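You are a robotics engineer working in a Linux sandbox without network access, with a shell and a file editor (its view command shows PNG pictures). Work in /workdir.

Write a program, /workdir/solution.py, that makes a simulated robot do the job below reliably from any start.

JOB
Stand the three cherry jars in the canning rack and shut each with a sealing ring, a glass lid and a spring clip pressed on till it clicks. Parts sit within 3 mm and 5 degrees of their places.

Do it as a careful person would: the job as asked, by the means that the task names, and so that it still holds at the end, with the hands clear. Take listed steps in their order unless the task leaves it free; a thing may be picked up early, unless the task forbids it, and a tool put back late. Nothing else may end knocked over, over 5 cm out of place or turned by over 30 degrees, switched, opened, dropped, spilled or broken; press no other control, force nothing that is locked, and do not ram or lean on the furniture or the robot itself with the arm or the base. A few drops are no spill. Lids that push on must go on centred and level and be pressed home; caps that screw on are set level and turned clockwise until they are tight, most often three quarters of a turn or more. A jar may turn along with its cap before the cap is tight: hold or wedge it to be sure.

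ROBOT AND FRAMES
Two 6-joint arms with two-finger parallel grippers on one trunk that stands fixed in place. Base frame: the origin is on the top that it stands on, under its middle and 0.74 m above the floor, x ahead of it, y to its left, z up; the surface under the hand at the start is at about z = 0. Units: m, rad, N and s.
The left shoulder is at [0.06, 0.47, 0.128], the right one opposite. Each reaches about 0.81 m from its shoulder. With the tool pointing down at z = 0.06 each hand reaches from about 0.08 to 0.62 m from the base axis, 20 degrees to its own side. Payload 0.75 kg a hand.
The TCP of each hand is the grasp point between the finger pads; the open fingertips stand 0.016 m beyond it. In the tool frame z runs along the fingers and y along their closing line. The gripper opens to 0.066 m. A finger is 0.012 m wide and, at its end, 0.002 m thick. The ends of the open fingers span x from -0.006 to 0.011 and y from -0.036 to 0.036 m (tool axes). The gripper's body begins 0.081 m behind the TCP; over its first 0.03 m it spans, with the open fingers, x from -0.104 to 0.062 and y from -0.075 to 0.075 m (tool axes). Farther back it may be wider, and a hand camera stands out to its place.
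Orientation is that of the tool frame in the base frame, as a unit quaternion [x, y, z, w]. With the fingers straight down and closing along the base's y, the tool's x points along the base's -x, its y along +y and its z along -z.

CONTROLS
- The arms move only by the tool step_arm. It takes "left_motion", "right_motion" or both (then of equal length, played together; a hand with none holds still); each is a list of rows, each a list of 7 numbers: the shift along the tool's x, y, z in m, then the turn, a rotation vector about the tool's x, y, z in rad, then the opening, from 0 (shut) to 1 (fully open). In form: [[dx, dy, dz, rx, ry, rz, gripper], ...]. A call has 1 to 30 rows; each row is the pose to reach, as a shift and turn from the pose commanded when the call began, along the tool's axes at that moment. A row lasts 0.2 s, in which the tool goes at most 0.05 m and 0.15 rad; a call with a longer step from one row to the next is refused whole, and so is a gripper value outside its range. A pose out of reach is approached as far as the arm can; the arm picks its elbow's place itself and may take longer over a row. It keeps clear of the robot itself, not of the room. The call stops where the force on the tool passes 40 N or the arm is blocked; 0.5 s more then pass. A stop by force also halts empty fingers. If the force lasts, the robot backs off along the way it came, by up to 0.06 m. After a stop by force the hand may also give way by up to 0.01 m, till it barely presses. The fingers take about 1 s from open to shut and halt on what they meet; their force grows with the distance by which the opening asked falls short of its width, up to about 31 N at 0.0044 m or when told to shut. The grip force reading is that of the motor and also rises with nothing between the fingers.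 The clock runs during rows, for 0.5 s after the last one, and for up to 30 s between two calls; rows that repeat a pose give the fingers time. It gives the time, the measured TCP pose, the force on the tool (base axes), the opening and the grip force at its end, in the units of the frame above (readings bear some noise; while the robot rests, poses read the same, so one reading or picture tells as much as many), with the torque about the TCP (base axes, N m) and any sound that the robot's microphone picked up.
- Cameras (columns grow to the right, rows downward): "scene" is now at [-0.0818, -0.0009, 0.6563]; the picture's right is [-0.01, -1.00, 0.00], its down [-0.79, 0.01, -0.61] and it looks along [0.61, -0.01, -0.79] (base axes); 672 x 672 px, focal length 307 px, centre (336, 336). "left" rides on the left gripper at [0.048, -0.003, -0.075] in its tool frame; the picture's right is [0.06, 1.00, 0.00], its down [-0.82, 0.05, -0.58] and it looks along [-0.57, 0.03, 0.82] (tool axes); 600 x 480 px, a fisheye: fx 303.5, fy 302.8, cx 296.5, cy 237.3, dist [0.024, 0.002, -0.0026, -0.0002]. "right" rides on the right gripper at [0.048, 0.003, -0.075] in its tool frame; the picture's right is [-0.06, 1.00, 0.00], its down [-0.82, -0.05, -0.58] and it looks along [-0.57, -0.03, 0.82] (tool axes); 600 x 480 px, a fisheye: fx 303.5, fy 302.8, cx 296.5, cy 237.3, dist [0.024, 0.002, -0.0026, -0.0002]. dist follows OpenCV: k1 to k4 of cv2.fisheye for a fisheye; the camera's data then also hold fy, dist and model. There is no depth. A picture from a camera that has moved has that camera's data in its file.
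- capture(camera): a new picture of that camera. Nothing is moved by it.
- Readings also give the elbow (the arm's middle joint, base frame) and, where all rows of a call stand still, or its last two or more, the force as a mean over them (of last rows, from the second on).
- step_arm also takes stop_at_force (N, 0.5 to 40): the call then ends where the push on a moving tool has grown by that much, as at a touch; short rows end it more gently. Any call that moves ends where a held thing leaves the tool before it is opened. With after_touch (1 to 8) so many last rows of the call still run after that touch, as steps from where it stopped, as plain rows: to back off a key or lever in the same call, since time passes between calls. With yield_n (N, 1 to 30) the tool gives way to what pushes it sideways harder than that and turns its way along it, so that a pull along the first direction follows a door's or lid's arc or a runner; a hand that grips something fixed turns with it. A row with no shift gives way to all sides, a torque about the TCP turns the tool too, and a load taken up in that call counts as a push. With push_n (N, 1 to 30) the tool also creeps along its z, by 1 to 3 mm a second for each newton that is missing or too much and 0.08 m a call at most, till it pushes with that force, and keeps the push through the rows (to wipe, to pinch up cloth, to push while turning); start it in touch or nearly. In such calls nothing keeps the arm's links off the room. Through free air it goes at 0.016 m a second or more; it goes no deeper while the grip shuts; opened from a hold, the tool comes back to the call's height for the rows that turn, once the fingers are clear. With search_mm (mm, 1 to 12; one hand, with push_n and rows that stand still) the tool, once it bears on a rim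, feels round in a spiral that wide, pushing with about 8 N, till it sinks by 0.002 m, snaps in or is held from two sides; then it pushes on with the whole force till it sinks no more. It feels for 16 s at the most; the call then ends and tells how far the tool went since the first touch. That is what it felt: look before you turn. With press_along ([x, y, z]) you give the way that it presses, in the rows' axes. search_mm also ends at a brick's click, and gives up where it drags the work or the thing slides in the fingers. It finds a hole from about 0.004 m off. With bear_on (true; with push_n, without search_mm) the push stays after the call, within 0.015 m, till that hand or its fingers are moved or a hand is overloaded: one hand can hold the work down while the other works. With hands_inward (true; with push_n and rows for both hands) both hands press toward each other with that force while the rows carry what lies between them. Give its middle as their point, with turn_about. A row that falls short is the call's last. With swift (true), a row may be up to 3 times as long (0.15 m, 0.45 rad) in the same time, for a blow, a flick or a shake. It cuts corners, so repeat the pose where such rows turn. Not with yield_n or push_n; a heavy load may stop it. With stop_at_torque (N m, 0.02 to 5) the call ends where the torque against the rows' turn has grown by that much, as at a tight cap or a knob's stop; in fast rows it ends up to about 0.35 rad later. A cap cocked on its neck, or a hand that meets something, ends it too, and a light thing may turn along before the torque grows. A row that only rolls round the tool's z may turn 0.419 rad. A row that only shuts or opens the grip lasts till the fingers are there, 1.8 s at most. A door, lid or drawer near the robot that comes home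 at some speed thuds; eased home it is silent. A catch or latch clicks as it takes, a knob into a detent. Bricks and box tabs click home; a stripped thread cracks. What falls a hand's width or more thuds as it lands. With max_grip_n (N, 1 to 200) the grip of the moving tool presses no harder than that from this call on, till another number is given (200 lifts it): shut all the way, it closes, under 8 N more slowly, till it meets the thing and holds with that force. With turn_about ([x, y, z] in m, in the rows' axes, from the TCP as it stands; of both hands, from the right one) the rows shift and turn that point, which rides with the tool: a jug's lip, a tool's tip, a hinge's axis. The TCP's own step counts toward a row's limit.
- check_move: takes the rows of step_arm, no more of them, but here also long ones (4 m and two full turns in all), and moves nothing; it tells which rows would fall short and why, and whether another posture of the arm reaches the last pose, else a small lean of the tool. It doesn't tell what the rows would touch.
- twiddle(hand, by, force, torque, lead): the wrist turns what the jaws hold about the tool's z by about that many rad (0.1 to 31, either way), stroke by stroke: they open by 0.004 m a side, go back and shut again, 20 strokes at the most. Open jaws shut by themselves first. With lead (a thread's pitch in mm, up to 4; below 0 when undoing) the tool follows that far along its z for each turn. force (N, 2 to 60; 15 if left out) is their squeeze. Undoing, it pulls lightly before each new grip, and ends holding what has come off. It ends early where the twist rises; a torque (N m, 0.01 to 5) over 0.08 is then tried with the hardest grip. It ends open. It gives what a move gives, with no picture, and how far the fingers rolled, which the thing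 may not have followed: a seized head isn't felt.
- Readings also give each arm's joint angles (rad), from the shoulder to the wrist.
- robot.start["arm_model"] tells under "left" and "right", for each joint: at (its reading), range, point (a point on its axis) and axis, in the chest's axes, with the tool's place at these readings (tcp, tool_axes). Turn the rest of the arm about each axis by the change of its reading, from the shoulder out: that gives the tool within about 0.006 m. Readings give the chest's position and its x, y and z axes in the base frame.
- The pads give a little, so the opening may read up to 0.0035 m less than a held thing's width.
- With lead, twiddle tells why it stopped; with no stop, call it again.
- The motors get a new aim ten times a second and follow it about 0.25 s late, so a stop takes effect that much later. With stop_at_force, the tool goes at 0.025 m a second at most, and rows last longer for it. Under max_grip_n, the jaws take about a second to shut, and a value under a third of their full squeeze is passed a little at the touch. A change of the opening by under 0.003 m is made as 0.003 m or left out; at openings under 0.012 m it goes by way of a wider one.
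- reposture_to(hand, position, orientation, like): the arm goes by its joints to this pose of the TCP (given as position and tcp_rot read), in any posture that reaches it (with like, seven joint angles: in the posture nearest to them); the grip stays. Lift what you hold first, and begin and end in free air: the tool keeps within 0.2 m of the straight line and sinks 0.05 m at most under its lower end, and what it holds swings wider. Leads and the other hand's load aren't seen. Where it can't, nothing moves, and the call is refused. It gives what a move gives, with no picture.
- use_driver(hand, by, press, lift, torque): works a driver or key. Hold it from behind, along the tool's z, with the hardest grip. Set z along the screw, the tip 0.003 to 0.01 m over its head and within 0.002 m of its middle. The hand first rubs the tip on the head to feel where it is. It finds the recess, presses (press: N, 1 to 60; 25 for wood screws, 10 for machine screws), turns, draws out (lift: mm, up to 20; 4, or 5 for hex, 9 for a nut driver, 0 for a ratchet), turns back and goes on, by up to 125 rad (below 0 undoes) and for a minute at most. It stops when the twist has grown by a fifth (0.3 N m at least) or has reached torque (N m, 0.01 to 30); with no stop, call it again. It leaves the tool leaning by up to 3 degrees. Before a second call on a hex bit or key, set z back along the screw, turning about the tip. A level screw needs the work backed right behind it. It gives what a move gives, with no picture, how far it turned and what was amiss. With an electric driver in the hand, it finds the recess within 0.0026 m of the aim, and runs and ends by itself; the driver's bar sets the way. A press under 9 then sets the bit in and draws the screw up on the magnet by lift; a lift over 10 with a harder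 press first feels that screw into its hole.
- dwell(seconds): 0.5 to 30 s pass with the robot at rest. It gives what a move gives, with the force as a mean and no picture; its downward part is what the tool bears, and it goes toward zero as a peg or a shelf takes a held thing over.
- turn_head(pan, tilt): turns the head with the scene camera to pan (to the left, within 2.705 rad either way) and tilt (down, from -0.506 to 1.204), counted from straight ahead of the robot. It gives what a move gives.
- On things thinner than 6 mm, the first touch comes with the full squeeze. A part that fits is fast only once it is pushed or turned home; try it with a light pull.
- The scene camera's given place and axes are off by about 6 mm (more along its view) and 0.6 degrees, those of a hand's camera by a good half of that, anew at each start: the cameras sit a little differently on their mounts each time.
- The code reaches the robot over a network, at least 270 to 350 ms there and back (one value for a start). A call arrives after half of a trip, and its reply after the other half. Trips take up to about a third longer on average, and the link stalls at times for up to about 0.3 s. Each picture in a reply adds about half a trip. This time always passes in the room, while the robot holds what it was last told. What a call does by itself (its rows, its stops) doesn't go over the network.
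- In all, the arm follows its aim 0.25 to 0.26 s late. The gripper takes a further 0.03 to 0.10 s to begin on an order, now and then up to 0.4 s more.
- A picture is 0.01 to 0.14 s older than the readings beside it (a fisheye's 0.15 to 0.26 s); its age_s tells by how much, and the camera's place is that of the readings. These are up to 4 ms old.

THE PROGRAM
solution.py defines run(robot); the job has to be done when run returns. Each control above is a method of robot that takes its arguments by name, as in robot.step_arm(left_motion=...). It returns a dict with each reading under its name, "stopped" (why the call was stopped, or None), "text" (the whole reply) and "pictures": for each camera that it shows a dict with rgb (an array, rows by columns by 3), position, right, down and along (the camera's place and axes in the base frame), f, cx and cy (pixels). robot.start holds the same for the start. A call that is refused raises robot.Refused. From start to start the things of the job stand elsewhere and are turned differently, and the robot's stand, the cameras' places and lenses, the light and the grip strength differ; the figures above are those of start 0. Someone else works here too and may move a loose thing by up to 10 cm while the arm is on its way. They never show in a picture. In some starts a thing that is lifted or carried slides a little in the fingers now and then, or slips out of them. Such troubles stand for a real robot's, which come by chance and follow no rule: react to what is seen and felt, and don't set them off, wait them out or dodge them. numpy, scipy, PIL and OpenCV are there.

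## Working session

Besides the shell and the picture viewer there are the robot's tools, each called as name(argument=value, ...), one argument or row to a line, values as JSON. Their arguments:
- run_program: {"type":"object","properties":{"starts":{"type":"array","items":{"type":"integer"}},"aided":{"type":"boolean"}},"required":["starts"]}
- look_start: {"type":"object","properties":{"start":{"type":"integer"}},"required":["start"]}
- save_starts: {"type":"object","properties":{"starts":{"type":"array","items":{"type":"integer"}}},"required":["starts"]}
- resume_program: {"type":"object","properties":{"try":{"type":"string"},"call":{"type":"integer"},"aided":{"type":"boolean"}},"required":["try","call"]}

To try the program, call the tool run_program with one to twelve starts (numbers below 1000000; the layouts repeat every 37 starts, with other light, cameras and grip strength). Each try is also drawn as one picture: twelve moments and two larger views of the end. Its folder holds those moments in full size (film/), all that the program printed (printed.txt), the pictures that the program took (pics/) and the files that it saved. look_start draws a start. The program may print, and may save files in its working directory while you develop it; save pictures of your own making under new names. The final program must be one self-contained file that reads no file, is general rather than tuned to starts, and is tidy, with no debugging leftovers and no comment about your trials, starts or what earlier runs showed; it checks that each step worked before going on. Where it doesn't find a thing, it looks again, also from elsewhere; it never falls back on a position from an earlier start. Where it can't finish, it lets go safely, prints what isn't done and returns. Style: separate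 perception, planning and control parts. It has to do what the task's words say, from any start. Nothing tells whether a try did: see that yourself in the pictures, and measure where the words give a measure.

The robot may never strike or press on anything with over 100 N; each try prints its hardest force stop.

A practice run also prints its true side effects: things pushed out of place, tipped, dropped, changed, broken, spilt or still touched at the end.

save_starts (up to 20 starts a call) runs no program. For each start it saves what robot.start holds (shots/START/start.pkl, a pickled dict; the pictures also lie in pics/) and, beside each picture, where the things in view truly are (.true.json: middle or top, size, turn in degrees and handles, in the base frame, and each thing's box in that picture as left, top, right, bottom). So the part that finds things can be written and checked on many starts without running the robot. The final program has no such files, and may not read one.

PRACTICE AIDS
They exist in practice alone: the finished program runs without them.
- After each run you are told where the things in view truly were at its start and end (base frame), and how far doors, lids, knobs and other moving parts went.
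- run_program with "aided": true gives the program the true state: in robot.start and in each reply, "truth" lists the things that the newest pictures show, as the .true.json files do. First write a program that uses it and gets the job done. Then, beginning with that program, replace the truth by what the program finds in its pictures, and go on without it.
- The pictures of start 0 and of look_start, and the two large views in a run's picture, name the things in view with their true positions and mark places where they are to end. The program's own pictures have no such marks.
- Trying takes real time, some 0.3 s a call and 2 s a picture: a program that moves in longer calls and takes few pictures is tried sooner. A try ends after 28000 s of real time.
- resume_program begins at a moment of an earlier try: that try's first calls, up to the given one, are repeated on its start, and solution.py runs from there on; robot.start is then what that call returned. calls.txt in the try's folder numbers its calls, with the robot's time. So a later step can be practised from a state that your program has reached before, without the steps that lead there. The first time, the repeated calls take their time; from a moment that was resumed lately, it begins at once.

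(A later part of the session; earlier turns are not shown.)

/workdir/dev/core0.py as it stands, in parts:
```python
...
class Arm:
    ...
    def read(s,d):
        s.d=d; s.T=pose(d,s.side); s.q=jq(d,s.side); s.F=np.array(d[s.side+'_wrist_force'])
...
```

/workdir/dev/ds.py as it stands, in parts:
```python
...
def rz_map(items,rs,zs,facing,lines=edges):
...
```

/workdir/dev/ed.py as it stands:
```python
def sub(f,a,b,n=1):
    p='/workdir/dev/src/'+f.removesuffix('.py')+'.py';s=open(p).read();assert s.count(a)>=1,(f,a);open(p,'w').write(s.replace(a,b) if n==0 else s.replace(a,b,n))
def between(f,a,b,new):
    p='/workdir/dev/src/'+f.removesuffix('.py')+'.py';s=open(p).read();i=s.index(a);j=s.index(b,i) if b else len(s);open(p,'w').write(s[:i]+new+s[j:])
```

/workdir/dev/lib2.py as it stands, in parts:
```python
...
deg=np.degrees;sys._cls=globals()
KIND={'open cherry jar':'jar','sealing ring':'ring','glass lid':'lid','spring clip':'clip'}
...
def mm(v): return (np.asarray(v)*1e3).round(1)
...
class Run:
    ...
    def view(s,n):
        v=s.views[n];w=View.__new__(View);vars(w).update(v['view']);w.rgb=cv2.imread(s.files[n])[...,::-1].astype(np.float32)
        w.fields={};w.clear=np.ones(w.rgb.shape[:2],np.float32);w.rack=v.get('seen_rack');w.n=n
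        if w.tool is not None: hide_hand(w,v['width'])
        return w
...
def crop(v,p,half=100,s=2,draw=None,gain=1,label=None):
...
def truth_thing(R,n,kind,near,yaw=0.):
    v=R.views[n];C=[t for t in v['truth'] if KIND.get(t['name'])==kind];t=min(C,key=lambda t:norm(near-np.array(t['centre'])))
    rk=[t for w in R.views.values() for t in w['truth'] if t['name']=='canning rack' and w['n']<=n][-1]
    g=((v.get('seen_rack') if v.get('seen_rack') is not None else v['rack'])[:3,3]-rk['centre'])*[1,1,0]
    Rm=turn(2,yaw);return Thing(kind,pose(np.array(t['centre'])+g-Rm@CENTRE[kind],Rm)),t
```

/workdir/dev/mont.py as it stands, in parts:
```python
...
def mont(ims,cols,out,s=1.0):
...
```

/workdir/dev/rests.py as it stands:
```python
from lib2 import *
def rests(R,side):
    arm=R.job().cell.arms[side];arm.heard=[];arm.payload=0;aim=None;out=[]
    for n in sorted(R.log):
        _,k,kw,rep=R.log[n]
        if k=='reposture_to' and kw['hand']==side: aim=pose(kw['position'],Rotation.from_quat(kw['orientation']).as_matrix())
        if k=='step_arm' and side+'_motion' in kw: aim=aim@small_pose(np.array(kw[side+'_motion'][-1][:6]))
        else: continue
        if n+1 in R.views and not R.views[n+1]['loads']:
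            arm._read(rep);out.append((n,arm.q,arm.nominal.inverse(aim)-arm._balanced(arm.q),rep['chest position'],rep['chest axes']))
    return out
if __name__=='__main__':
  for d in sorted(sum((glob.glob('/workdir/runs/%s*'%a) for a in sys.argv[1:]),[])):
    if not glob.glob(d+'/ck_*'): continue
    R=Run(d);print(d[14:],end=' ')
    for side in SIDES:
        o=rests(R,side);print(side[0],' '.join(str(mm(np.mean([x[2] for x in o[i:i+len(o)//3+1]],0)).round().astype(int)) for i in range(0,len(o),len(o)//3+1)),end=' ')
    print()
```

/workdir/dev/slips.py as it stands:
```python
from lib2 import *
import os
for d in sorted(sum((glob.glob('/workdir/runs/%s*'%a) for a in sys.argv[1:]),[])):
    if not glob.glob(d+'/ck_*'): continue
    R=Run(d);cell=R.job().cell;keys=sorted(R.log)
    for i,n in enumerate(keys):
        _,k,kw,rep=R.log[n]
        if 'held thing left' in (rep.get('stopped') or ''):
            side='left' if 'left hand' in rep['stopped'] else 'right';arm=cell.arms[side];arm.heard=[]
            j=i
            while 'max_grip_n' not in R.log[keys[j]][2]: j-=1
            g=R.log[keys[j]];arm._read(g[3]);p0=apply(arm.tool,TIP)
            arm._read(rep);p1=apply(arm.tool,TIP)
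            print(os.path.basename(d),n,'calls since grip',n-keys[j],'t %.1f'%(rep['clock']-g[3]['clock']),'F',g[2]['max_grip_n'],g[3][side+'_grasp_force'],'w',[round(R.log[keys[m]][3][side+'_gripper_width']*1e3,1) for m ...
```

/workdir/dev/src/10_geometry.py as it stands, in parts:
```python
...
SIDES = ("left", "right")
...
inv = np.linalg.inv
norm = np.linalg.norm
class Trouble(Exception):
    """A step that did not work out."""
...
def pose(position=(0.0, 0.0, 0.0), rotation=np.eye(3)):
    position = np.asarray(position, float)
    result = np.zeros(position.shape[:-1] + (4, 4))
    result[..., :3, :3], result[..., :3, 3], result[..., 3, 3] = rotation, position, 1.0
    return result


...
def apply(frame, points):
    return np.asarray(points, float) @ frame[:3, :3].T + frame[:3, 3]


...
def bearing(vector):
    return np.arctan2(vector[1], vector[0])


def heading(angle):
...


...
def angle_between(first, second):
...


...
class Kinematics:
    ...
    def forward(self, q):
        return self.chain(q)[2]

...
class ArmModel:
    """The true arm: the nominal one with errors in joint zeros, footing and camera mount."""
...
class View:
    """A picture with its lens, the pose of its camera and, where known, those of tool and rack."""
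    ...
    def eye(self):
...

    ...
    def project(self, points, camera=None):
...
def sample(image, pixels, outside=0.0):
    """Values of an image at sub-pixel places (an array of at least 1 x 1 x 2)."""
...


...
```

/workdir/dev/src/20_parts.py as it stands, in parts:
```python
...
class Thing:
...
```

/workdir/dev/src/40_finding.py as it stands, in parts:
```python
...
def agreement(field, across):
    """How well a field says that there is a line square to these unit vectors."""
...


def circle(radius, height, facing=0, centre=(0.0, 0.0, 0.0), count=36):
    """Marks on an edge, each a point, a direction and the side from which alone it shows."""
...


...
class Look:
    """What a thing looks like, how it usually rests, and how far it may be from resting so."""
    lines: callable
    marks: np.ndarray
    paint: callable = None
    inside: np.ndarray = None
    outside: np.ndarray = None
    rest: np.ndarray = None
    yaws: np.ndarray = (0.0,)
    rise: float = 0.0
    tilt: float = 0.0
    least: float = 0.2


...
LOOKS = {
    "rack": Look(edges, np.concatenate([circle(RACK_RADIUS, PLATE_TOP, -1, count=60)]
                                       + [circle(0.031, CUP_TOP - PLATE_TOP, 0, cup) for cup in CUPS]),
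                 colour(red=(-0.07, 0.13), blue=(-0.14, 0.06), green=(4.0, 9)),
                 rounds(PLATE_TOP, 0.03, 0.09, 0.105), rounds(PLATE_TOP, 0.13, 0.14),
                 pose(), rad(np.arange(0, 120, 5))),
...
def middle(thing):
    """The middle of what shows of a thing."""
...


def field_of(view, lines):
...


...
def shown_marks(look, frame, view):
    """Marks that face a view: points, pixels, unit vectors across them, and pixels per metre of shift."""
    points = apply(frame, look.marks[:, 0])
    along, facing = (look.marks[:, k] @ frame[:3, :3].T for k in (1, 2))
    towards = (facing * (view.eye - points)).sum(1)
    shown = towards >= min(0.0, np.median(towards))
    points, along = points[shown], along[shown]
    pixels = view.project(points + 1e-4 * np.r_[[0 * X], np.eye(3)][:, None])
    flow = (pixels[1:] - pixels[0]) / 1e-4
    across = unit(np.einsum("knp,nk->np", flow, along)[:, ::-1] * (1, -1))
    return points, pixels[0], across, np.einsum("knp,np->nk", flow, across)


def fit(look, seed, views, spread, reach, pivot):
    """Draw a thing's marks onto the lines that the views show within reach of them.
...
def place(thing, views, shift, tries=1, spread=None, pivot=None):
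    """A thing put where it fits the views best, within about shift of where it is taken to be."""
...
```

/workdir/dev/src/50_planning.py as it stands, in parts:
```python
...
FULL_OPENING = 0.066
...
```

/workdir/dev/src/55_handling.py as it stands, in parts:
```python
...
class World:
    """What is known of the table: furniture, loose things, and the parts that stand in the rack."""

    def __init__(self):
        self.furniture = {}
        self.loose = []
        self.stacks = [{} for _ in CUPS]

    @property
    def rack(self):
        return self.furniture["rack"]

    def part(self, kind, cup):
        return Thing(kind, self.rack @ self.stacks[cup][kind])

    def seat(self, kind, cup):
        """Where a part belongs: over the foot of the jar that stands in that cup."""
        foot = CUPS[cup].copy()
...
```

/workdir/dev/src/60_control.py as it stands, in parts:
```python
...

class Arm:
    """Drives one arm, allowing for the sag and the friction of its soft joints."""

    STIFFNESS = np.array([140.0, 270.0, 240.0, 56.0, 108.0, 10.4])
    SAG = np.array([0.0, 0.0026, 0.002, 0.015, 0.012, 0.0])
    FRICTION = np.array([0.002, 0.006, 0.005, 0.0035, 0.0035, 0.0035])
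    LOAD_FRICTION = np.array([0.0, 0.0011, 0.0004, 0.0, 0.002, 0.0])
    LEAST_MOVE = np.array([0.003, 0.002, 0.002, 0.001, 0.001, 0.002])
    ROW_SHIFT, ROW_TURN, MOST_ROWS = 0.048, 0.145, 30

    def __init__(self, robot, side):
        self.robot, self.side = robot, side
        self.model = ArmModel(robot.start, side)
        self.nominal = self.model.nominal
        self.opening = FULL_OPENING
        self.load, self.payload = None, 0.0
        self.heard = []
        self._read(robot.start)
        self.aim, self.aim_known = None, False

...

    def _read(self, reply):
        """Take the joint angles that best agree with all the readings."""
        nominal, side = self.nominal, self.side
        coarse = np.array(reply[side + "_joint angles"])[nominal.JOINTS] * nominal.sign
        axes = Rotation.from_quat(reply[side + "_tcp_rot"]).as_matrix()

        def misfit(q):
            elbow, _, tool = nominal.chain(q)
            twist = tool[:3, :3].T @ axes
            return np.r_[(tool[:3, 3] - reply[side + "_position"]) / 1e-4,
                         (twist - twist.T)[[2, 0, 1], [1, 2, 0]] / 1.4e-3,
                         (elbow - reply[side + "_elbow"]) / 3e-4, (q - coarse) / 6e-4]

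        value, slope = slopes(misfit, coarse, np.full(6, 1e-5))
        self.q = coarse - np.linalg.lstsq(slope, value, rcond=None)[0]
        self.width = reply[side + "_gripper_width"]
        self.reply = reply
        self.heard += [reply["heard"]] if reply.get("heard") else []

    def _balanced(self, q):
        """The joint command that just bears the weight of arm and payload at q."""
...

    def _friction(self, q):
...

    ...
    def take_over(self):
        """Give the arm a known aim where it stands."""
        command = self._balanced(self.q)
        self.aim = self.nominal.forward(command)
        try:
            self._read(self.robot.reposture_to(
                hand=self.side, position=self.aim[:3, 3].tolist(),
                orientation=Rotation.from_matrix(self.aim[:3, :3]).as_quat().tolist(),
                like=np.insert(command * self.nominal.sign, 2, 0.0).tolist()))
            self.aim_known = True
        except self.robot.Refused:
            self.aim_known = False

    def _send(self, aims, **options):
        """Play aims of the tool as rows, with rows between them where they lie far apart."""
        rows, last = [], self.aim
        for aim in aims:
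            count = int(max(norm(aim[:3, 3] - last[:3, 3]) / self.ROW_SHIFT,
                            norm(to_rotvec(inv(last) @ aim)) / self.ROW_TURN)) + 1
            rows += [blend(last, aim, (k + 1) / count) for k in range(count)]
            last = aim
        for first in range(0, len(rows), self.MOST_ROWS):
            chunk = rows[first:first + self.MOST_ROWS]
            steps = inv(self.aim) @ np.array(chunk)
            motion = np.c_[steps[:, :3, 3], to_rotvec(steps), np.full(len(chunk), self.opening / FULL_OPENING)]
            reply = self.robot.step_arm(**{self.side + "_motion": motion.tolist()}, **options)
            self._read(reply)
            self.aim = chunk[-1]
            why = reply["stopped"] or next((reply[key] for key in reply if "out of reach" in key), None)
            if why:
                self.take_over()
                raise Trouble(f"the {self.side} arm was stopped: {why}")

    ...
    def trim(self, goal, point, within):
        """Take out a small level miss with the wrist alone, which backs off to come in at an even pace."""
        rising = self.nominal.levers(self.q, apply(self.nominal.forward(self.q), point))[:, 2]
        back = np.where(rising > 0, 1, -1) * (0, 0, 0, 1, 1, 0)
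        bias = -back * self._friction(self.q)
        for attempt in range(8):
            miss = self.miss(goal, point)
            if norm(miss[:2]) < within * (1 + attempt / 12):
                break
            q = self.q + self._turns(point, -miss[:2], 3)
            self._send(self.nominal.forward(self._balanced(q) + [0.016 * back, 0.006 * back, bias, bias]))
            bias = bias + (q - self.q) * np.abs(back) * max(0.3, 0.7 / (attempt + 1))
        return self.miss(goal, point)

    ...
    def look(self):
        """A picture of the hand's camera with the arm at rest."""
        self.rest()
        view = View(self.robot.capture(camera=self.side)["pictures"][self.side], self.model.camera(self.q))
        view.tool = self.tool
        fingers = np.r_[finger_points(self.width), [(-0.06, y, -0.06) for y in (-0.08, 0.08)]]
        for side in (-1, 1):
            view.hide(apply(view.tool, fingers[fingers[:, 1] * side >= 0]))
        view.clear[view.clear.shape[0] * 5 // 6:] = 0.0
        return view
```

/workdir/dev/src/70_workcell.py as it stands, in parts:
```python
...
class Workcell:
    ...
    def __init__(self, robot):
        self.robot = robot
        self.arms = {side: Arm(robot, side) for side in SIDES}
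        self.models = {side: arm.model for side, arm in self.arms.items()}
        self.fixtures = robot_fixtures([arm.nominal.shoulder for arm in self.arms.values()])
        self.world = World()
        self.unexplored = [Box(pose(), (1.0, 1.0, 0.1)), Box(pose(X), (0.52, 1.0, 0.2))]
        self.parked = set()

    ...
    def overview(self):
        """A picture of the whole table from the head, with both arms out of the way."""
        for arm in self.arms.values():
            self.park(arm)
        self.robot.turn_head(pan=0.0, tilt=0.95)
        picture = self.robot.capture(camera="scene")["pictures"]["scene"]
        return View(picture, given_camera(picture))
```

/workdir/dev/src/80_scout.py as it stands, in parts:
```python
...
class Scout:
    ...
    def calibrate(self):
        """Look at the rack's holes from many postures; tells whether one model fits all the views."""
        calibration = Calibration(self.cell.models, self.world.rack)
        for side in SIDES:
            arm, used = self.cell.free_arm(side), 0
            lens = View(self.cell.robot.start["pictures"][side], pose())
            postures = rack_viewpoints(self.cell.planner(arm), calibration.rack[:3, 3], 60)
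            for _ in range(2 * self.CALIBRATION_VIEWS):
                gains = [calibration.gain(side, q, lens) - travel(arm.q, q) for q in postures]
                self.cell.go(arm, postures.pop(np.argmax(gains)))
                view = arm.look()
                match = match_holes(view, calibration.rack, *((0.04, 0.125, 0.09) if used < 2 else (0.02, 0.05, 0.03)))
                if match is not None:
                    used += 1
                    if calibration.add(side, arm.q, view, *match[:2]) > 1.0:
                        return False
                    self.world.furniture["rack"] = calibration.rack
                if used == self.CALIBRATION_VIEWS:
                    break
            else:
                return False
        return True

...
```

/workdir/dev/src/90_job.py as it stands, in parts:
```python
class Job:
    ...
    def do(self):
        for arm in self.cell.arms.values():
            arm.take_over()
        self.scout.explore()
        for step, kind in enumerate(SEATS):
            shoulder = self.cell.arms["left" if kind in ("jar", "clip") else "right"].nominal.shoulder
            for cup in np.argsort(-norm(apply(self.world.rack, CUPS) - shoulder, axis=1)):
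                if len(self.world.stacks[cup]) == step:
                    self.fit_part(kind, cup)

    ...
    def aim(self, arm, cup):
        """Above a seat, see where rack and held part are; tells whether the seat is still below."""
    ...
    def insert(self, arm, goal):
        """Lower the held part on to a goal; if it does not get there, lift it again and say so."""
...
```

View /workdir/start0/pics/000_scene.png

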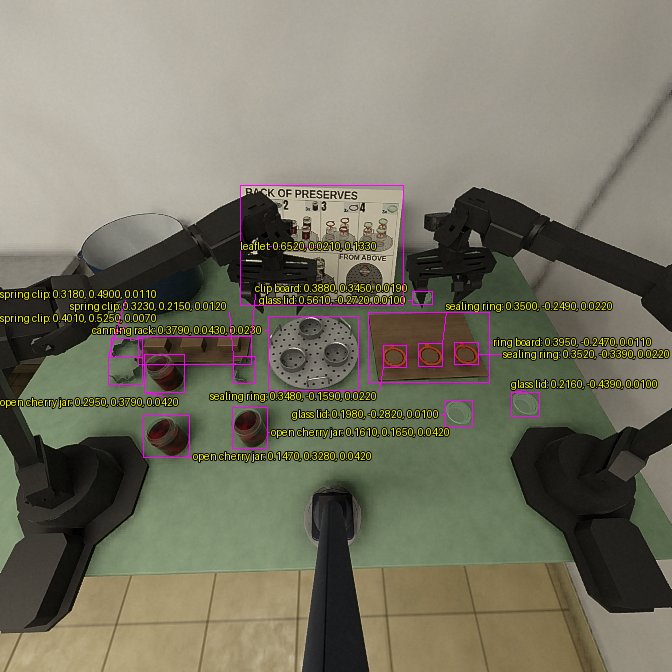

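```bash
cd /workdir && cp -r dev/src dev/src_old3 && python3 - <<'EOF'
exec(open('dev/ed.py').read())
sub('60_control','''class Arm:
    """Drives one arm''','''class Link:
    """Calls to the robot; both arms learn from every reply, and all sounds are kept."""

    def __init__(self, robot):
        self.robot, self.start = robot, robot.start
        self.heard = []
        self.arms = {side: Arm(self, side) for side in SIDES}

    def call(self, control, **arguments):
        try:
            reply = getattr(self.robot, control)(**arguments)
        except self.robot.Refused as refusal:
            raise Trouble(f"{control} was refused: {refusal}") from None
        self.heard += [reply["heard"]] if reply.get("heard") else []
        for arm in self.arms.values():
            if arm.side + "_position" in reply:
                arm.read(reply)
        return reply

    def picture(self, camera):
        return self.call("capture", camera=camera)["pictures"][camera]

    def take_over(self):
        """Give both arms known aims; they have none at the start, nor after a stop of either."""
        for arm in self.arms.values():
            arm.take_over()


class Arm:
    """Drives one arm''')
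between('60_control','    def __init__(self, robot, side):','    @property\n    def tool','''    def __init__(self, link, side):
        self.link, self.side = link, side
        self.model = ArmModel(link.start, side)
        self.nominal = self.model.nominal
        self.opening = FULL_OPENING
        self.load, self.payload = None, 0.0
        self.aim, self.aim_known = None, False
        self.read(link.start)

''')
sub('60_control','def _read(self, reply)','def read(self, reply)')
sub('60_control','''        self.reply = reply
        self.heard += [reply["heard"]] if reply.get("heard") else []
''','')
sub('60_control','''            self._read(self.robot.reposture_to(
                hand=self.side, position=self.aim[:3, 3].tolist(),
                orientation=Rotation.from_matrix(self.aim[:3, :3]).as_quat().tolist(),
                like=np.insert(command * self.nominal.sign, 2, 0.0).tolist()))
            self.aim_known = True
        except self.robot.Refused:
''','''            self.link.call("reposture_to", hand=self.side, position=self.aim[:3, 3].tolist(),
                           orientation=Rotation.from_matrix(self.aim[:3, :3]).as_quat().tolist(),
                           like=np.insert(command * self.nominal.sign, 2, 0.0).tolist())
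            self.aim_known = True
        except Trouble:
''')
sub('60_control','''            reply = self.robot.step_arm(**{self.side + "_motion": motion.tolist()}, **options)
            self._read(reply)
''','''            reply = self.link.call("step_arm", **{self.side + "_motion": motion.tolist()}, **options)
''')
sub('60_control','''            if why:
                self.take_over()''','''            if why:
                self.link.take_over()''')
sub('60_control','''        bias = -back * self._friction(self.q)
''','''        bias, upper = -back * self._friction(self.q), self._balanced(self.q)[:3]
''')
sub('60_control','''            self._send(self.nominal.forward(self._balanced(q) + [0.016 * back, 0.006 * back, bias, bias]))
''','''            command = np.r_[upper, self._balanced(q)[3:]]
            self._send(self.nominal.forward(command + [0.016 * back, 0.006 * back, bias, bias]))
''')
sub('60_control','View(self.robot.capture(camera=self.side)["pictures"][self.side], self','View(self.link.picture(self.side), self')
sub('70_workcell','''        self.robot = robot
        self.arms = {side: Arm(robot, side) for side in SIDES}
''','''        self.link = Link(robot)
        self.arms = self.link.arms
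''')
sub('70_workcell','''        self.robot.turn_head(pan=0.0, tilt=0.95)
        picture = self.robot.capture(camera="scene")["pictures"]["scene"]
''','''        self.link.call("turn_head", pan=0.0, tilt=0.95)
        picture = self.link.picture("scene")
''')
sub('80_scout','self.cell.robot.start','self.cell.link.start')
sub('90_job','''        for arm in self.cell.arms.values():
            arm.take_over()
''','''        self.cell.link.take_over()
''')
EOF
cat > /tmp/j.py <<'EOF'
exec(open('/workdir/dev/lib2.py').read())
R=Run('032_start46')
ims=[]
for n,v in R.views.items():
    if v['loads'] : print(n,v['side'],v['tag'],[(k,l[0]) for k,l in v['loads'].items()])
R=Run('032_start45')
for n,v in R.views.items():
    if v['loads'] : print(n,v['side'],v['tag'],[(k,l[0]) for k,l in v['loads'].items()])
EOF
python3 /tmp/j.py; cat dev/mont.py; python3 dev/slips.py 031 032
```

```text
114 right ['fit_part', 'seat', 'aim'] [('right', 'jar')]
154 right ['fit_part', 'seat', 'aim'] [('right', 'jar')]
157 left ['seat', 'aim', 'find_rack'] [('right', 'jar')]
110 left ['fit_part', 'seat', 'aim'] [('left', 'jar')]
142 right ['fit_part', 'seat', 'aim'] [('right', 'jar')]
173 left ['fit_part', 'seat', 'aim'] [('left', 'jar')]
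204 right ['fit_part', 'seat', 'aim'] [('right', 'ring')]
235 right ['fit_part', 'seat', 'aim'] [('right', 'ring')]
266 right ['fit_part', 'seat', 'aim'] [('right', 'ring')]
294 right ['fit_part', 'seat', 'aim'] [('right', 'lid')]
298 left ['seat', 'aim', 'find_rack'] [('right', 'lid')]
329 right ['fit_part', 'seat', 'aim'] [('right', 'lid')]
358 right ['fit_part', 'seat', 'aim'] [('right', 'lid')]
387 left ['do', 'fit_part', 'set_down'] [('left', 'clip')]
416 left ['fit_part', 'seat', 'aim'] [('right', 'clip')]
418 right ['fit_part', 'seat', 'aim'] [('right', 'clip')]
461 left ['do', 'fit_part', 'set_down'] [('left', 'clip')]
484 right ['fit_part', 'seat', 'aim'] [('left', 'clip')]
486 left ['fit_part', 'seat', 'aim'] [('left', 'clip')]
529 left ['do', 'fit_part', 'set_down'] [('left', 'clip')]
557 right ['fit_part', 'seat', 'aim'] [('left', 'clip')]
559 left ['fit_part', 'seat', 'aim'] [('left', 'clip')]
import sys,cv2,numpy as np
def mont(ims,cols,out,s=1.0):
    ims=[cv2.imread(i) if isinstance(i,str) else i for i in ims]
    h=max(i.shape[0] for i in ims); w=max(i.shape[1] for i in ims)
    rows=(len(ims)+cols-1)//cols
    M=np.zeros((rows*h,cols*w,3),np.uint8)
    for k,i in enumerate(ims):
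        if i.ndim==2: i=np.dstack([i]*3)
        M[k//cols*h:k//cols*h+i.shape[0],k%cols*w:k%cols*w+i.shape[1]]=i
    if s!=1: M=cv2.resize(M,None,fx=s,fy=s,interpolation=cv2.INTER_AREA if s<1 else cv2.INTER_CUBIC)
    cv2.imwrite(out,M)
if __name__=='__main__':
    mont(sys.argv[4:],int(sys.argv[2]),sys.argv[1],float(sys.argv[3]))Traceback (most recent call last):
  File "/workdir/dev/slips.py", line 12, in <module>
    g=R.log[keys[j]];arm._read(g[3]);p0=apply(arm.tool,TIP)
                     ^^^^^^^^^
AttributeError: 'Arm' object has no attribute '_read'. Did you mean: 'read'?
```

```bash
cd /workdir && sed -i 's/\._read(/.read(/g' dev/slips.py dev/lib2.py dev/h2.py dev/rests.py && python3 dev/slips.py 031 032; cat > /tmp/j.py <<'EOF'
exec(open('/workdir/dev/lib2.py').read())
ims=[]
R=Run('032_start46')
for n in (114,154,157):
    v=R.views[n];w=R.view(n);k,F,T=v['loads']['right'];th=Thing(k,F)
    ims.append(crop(w,apply(F,.04*Z),150 if n!=157 else 75,1.5 if n!=157 else 3,gain=1.5))
R=Run('032_start45')
for n in (294,298,329):
    v=R.views[n];w=R.view(n);k,F,T=v['loads']['right'];th=Thing(k,F)
    ims.append(crop(w,apply(F,.01*Z),150 if n!=298 else 75,1.5 if n!=298 else 3,gain=1.5))
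mont(ims,3,'/workdir/v/a.png')
EOF
python3 /tmp/j.py
```

```text
031_start15 524 calls since grip 2 t 8.9 F 10 7.6 w [21.4, 21.4, 0.0] in row 23 / 29 [124. 155.   4.] [332. 152. 205.] None
032_start40 452 calls since grip 3 t 12.3 F 10 9.0 w [21.2, 21.2, 21.2, 0.0] in row 6  / 9 [391. 478.   6.] [359.  32. 214.] thud
032_start41 209 calls since grip 2 t 5.0 F 200 33.7 w [54.0, 54.0, 0.0] in row 5  / 10 [ 77. 240.  54.] [125. 177. 122.] None
032_start41 895 calls since grip 2 t 8.3 F 18 15.5 w [54.7, 54.7, 24.5] in row 22 / 23 [ 235. -455.    9.] [238. -28. 120.] None
032_start41 1090 calls since grip 31 t 78.2 F 10 8.9 w [20.5, 20.5, 20.5, 20.5, 20.5, 20.5, 20.5, 20.5, 20.5, 20.5, 20.5, 20.5, 19.8, 19.1, 19.1, 18.7, 18.7, 18.7, 18.7, 18.7, 18.7, 18.7, 18.7, 18.7, 18.7, 18.7, 17.6, 0.0] in row 5  / 25 [427. 174.   5.] [206. -19. 143.] None
032_start44 456 calls since grip 1 t 3.0 F 10 9.2 w [20.7, 0.7] in row 7  / 9 [194. 103.   5.] [194. 105.  40.] None
032_start44 545 calls since grip 1 t 2.7 F 10 9.7 w [21.8, 0.7] in row 7  / 9 [194. 101.   4.] [194. 102.  40.] None
032_start5 164 calls since grip 1 t 2.9 F 200 33.0 w [54.4, 0.0] in row 9  / 9 [150. 297.  54.] [150. 297.  95.] None
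```

View /workdir/v/a.png

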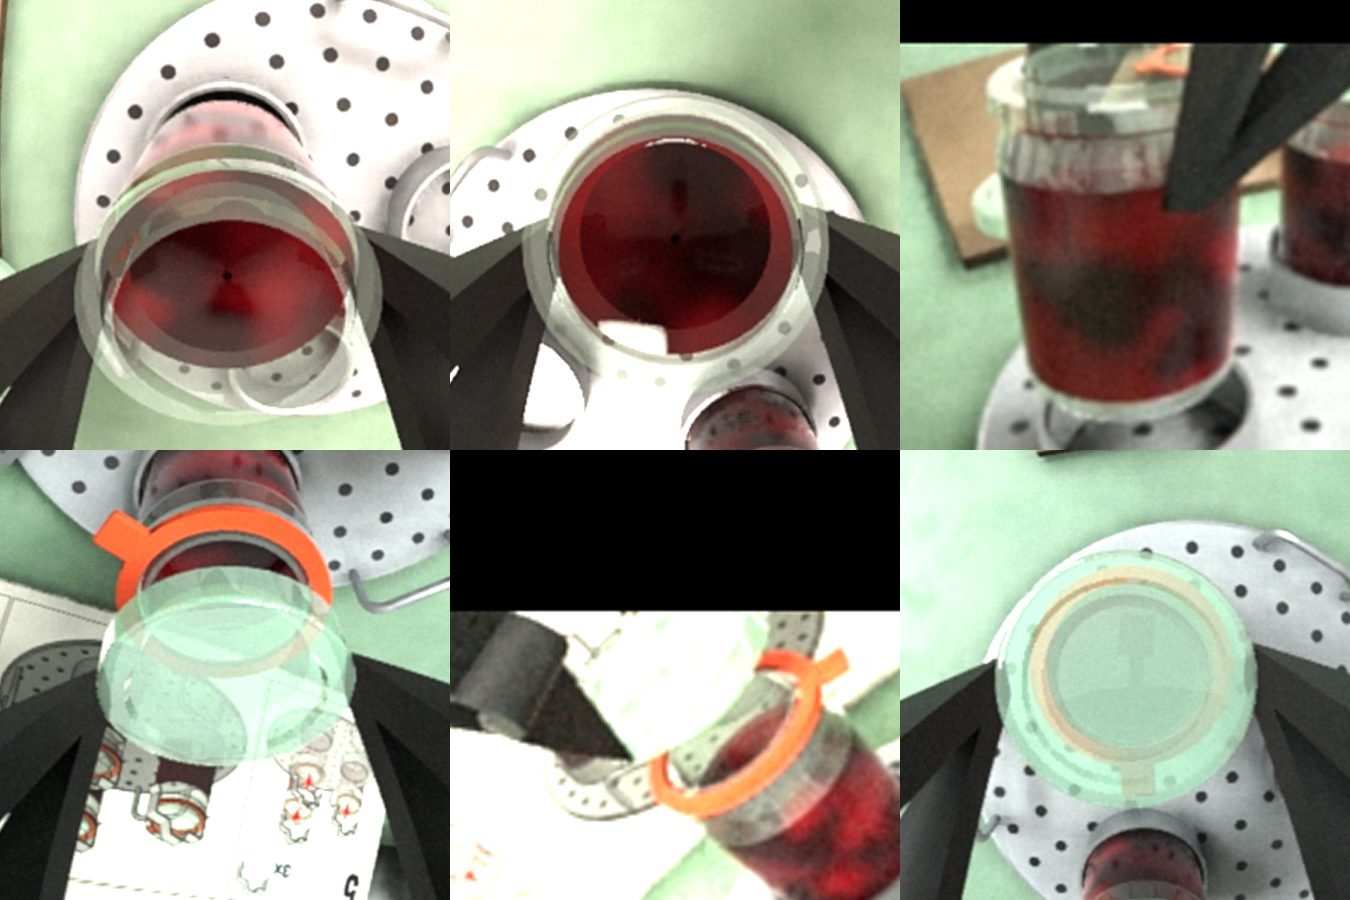

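```bash
cd /workdir
cat dev/ds.py | head -60
```

```text
from lib2 import *
DATA=sorted(glob.glob('/workdir/runs/02[45]_start*'),key=lambda p:int(p.split('start')[1]))
def data(p):
    d=pickle.load(open(p+'/log.pkl','rb'))
    for v in d['views']:
        w=View.__new__(View); vars(w).update(v['view']); w.rgb=w.rgb.astype(np.float32); v['view']=w
        w.fields={};w.clear=np.ones(w.rgb.shape[:2],np.float32);w.rack=None
        if 'tool' in vars(w): hide_hand(w,w.width)
    d.update(pickle.load(open(p+'/world.pkl','rb')));d['start']=int(p.split('start')[1]);return d
def rz_map(items,rs,zs,facing,lines=edges):
    S=np.zeros((len(zs),len(rs)))
    for frame,w in items:
        F=field_of(w,lines)
        for i,z in enumerate(zs):
            for j,r in enumerate(rs):
                m=circle(r,z,facing,count=24);e=unit((w.eye-frame[:3,3])*(1,1,0));m=m[m[:,2]@e>.3]
                _,px,ac,_=shown_marks(Look(edges,m*[[1],[1],[0]]),frame,w);S[i,j]+=agreement(sample(F,px[None])[0],ac).mean()/len(items)
    return S
def show_rz(S,rs,zs,title):
    im=cv2.applyColorMap(np.clip(S/.7*255,0,255).astype(np.uint8)[::-1],cv2.COLORMAP_JET);im=cv2.resize(im,None,fx=8,fy=8,interpolation=0)
    for j,r in enumerate(rs):
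        if round(r*1e4)%20==0: cv2.putText(im,'%d'%round(r*1e3),(j*8-4,im.shape[0]-2),0,.35,(255,255,255))
    for i,z in enumerate(zs):
        if round(z*1e4)%20==0: cv2.putText(im,'%d'%round(z*1e3),(0,im.shape[0]-i*8),0,.35,(255,255,255))
    cv2.putText(im,title,(20,12),0,.45,(255,255,255));return im
```

```bash
cd /workdir/dev && cat > /tmp/j.py <<'EOF'
exec(open('/workdir/dev/lib2.py').read())
exec(open('/workdir/dev/ds.py').read().replace('from lib2 import *',''))
# jar views with slant from runs 032: 'sits' & inspect views of jars
items=[];ims=[]
for run in ('032_start43','032_start45','032_start49','032_start50','031_start0','031_start10'):
    R=Run(run)
    for n,v in R.views.items():
        if 'inspect' in v['tag'] and n<200 and 'target' in v:
            w=R.view(n);J=[Thing(k,f) for k,f in v['loose'] if k=='jar']
            if not J: continue
            th=min(J,key=lambda t:norm(middle(t)-v['target']))
            if norm(middle(th)-v['target'])>.01: continue
            th=place(th,[w],.001)
            sl=deg(angle_between(w.eye-th.position,Z))
            if sl>22: items.append((th.frame,w,sl))
print(len(items),[round(i[2]) for i in items])
rs=np.arange(.022,.032,.0005)
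S=rz_map([i[:2] for i in items],rs,np.arange(-.004,.07,.0005),1)
print('best r per z');zs=np.arange(-.004,.07,.0005)
j=np.argmin(abs(rs-.0275));print([(round(z*1e3,1),round(s,2)) for z,s in zip(zs,S[:,j]) if s>.25])
for r in rs:
    sc=[]
    for F,w,_ in items:
        e=apply(inv(F),w.eye);sp=np.arccos(r/np.hypot(*e[:2]))
        m=np.array([(r*heading(bearing(e)+s*sp)+h*Z,Z,0*Z) for s in(-1,1) for h in np.arange(.008,.04,.004)])
        _,px,ac,_=shown_marks(Look(edges,m),F,w);sc.append(agreement(sample(field_of(w,edges),px[None])[0],ac).mean())
    print(round(r*1e3,1),np.mean(sc).round(2),end=' | ')
mont([crop(w,apply(F,.04*Z),100,2) for F,w,_ in sorted(items,key=lambda i:-i[2])[:6]],3,'/workdir/v/a.png')
EOF
python3 /tmp/j.py
```

```text
6 [24, 24, 24, 24, 23, 24]
best r per z
[(np.float64(1.5), np.float64(0.28)), (np.float64(2.0), np.float64(0.32)), (np.float64(2.5), np.float64(0.35)), (np.float64(3.0), np.float64(0.37)), (np.float64(3.5), np.float64(0.37)), (np.float64(4.0), np.float64(0.36)), (np.float64(4.5), np.float64(0.34)), (np.float64(5.0), np.float64(0.31)), (np.float64(5.5), np.float64(0.28)), (np.float64(6.0), np.float64(0.26)), (np.float64(7.5), np.float64(0.28)), (np.float64(8.0), np.float64(0.32)), (np.float64(8.5), np.float64(0.37)), (np.float64(9.0), np.float64(0.42)), (np.float64(9.5), np.float64(0.47)), (np.float64(10.0), np.float64(0.51)), (np.float64(10.5), np.float64(0.52)), (np.float64(11.0), np.float64(0.52)), (np.float64(11.5), np.float64(0.48)), (np.float64(12.0), np.float64(0.44)), (np.float64(12.5), np.float64(0.39)), (np.float64(13.0), np.float64(0.34)), (np.float64(13.5), np.float64(0.3)), (np.float64(14.0), np.float64(0.25)), (np.float64(63.0), np.float64(0.28)), (np.float64(63.5), np.float64(0.35)), (np.float64(64.0), np.float64(0.41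)), (np.float64(64.5), np.float64(0.43)), (np.float64(65.0), np.float64(0.42)), (np.float64(65.5), np.float64(0.36)), (np.float64(66.0), np.float64(0.29))]
22.0 0.13 | 22.5 0.14 | 23.0 0.18 | 23.5 0.23 | 24.0 0.26 | 24.5 0.28 | 25.0 0.31 | 25.5 0.36 | 26.0 0.43 | 26.5 0.47 | 27.0 0.44 | 27.5 0.31 | 28.0 0.15 | 28.5 0.04 | 29.0 -0.03 | 29.5 -0.04 | 30.0 -0.01 | 30.5 0.02 | 31.0 0.04 | 31.5 0.05 | 32.0 0.05 | 
```

```bash
cd /workdir && python3 - <<'EOF'
exec(open('dev/ed.py').read())
sub('40_finding','''    least: float = 0.2
''','''    barrel: np.ndarray = ()  # points on a round wall, which show where it turns away from the eye
''')
sub('40_finding','''    points = apply(frame, look.marks[:, 0])
    along, facing = (look.marks[:, k] @ frame[:3, :3].T for k in (1, 2))
''','''    marks, eye = look.marks, apply(inv(frame), view.eye)
    for radius, height in look.barrel:
        swing = np.arccos(min(1.0, radius / norm(eye[:2])))
        marks = np.r_[marks, [(radius * heading(bearing(eye) + way) + height * Z, Z, 0 * Z) for way in (-swing, swing)]]
    points = apply(frame, marks[:, 0])
    along, facing = (marks[:, k] @ frame[:3, :3].T for k in (1, 2))
''')
EOF
cat > /tmp/j.py <<'EOF'
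exec(open('/workdir/dev/lib2.py').read())
exec(open('/workdir/dev/ds.py').read().replace('from lib2 import *',''))
import dataclasses
L=dataclasses.replace(LOOKS['jar'],barrel=[(.0272,h) for h in np.arange(.008,.056,.003)])
ims=[]
R=Run('032_start46');w=R.view(157);k,F,T=R.views[157]['loads']['right'];w2=R.view(154)
F2=fit(L,F,[w,w2],np.array([.003,.003,.003,.06,.06,.06]),.003,pose(apply(F,.055*Z)))
print(mm(F2[:3,3]-F[:3,3]),deg(angle_between(F2[:3,2],Z)),truth_thing(R,157,'jar',F[:3,3])[1])
ims.append(crop(w,apply(F,.04*Z),75,4,[(shown_marks(L,F2,w)[0],(255,0,255)),(np.concatenate([circle(.0272,h,count=72)[:,0] for h in (0,.005,.055)])@F2[:3,:3].T+F2[:3,3],(255,255,0))],gain=1.5))
R=Run('032_start41')
for n,v in R.views.items():
    t=[t for t in v['truth'] if KIND.get(t['name'])=='jar' and t['tilt']>60]
    if t and v['side']!='scene' and len(ims)<4:
        w=R.view(n);c=np.array(t[0]['centre']);px=w.project(c)
        if norm(px-(300,220))<170: print(n,t[0]);ims.append(crop(w,c,75,4,gain=1.5))
mont(ims,2,'/workdir/v/a.png')
EOF
python3 /tmp/j.py
```

```text
[ 3.2 -0.3 -2. ] 4.039895936210135 {'name': 'open cherry jar', 'centre': [0.381, -0.086, 0.087], 'size': [0.056, 0.056, 0.085], 'yaw': 94.0, 'tilt': 4, 'foot_top_z': [0.042, 0.131]}
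216 {'name': 'open cherry jar', 'centre': [0.053, 0.275, 0.028], 'size': [0.056, 0.056, 0.085], 'yaw': -147.0, 'tilt': 89, 'foot_top_z': [-0.005, 0.06]}
225 {'name': 'open cherry jar', 'centre': [0.053, 0.275, 0.028], 'size': [0.056, 0.056, 0.085], 'yaw': -147.0, 'tilt': 89, 'foot_top_z': [-0.005, 0.06]}
430 {'name': 'open cherry jar', 'centre': [0.053, 0.275, 0.028], 'size': [0.056, 0.056, 0.085], 'yaw': -147.0, 'tilt': 89, 'foot_top_z': [-0.005, 0.06]}
```

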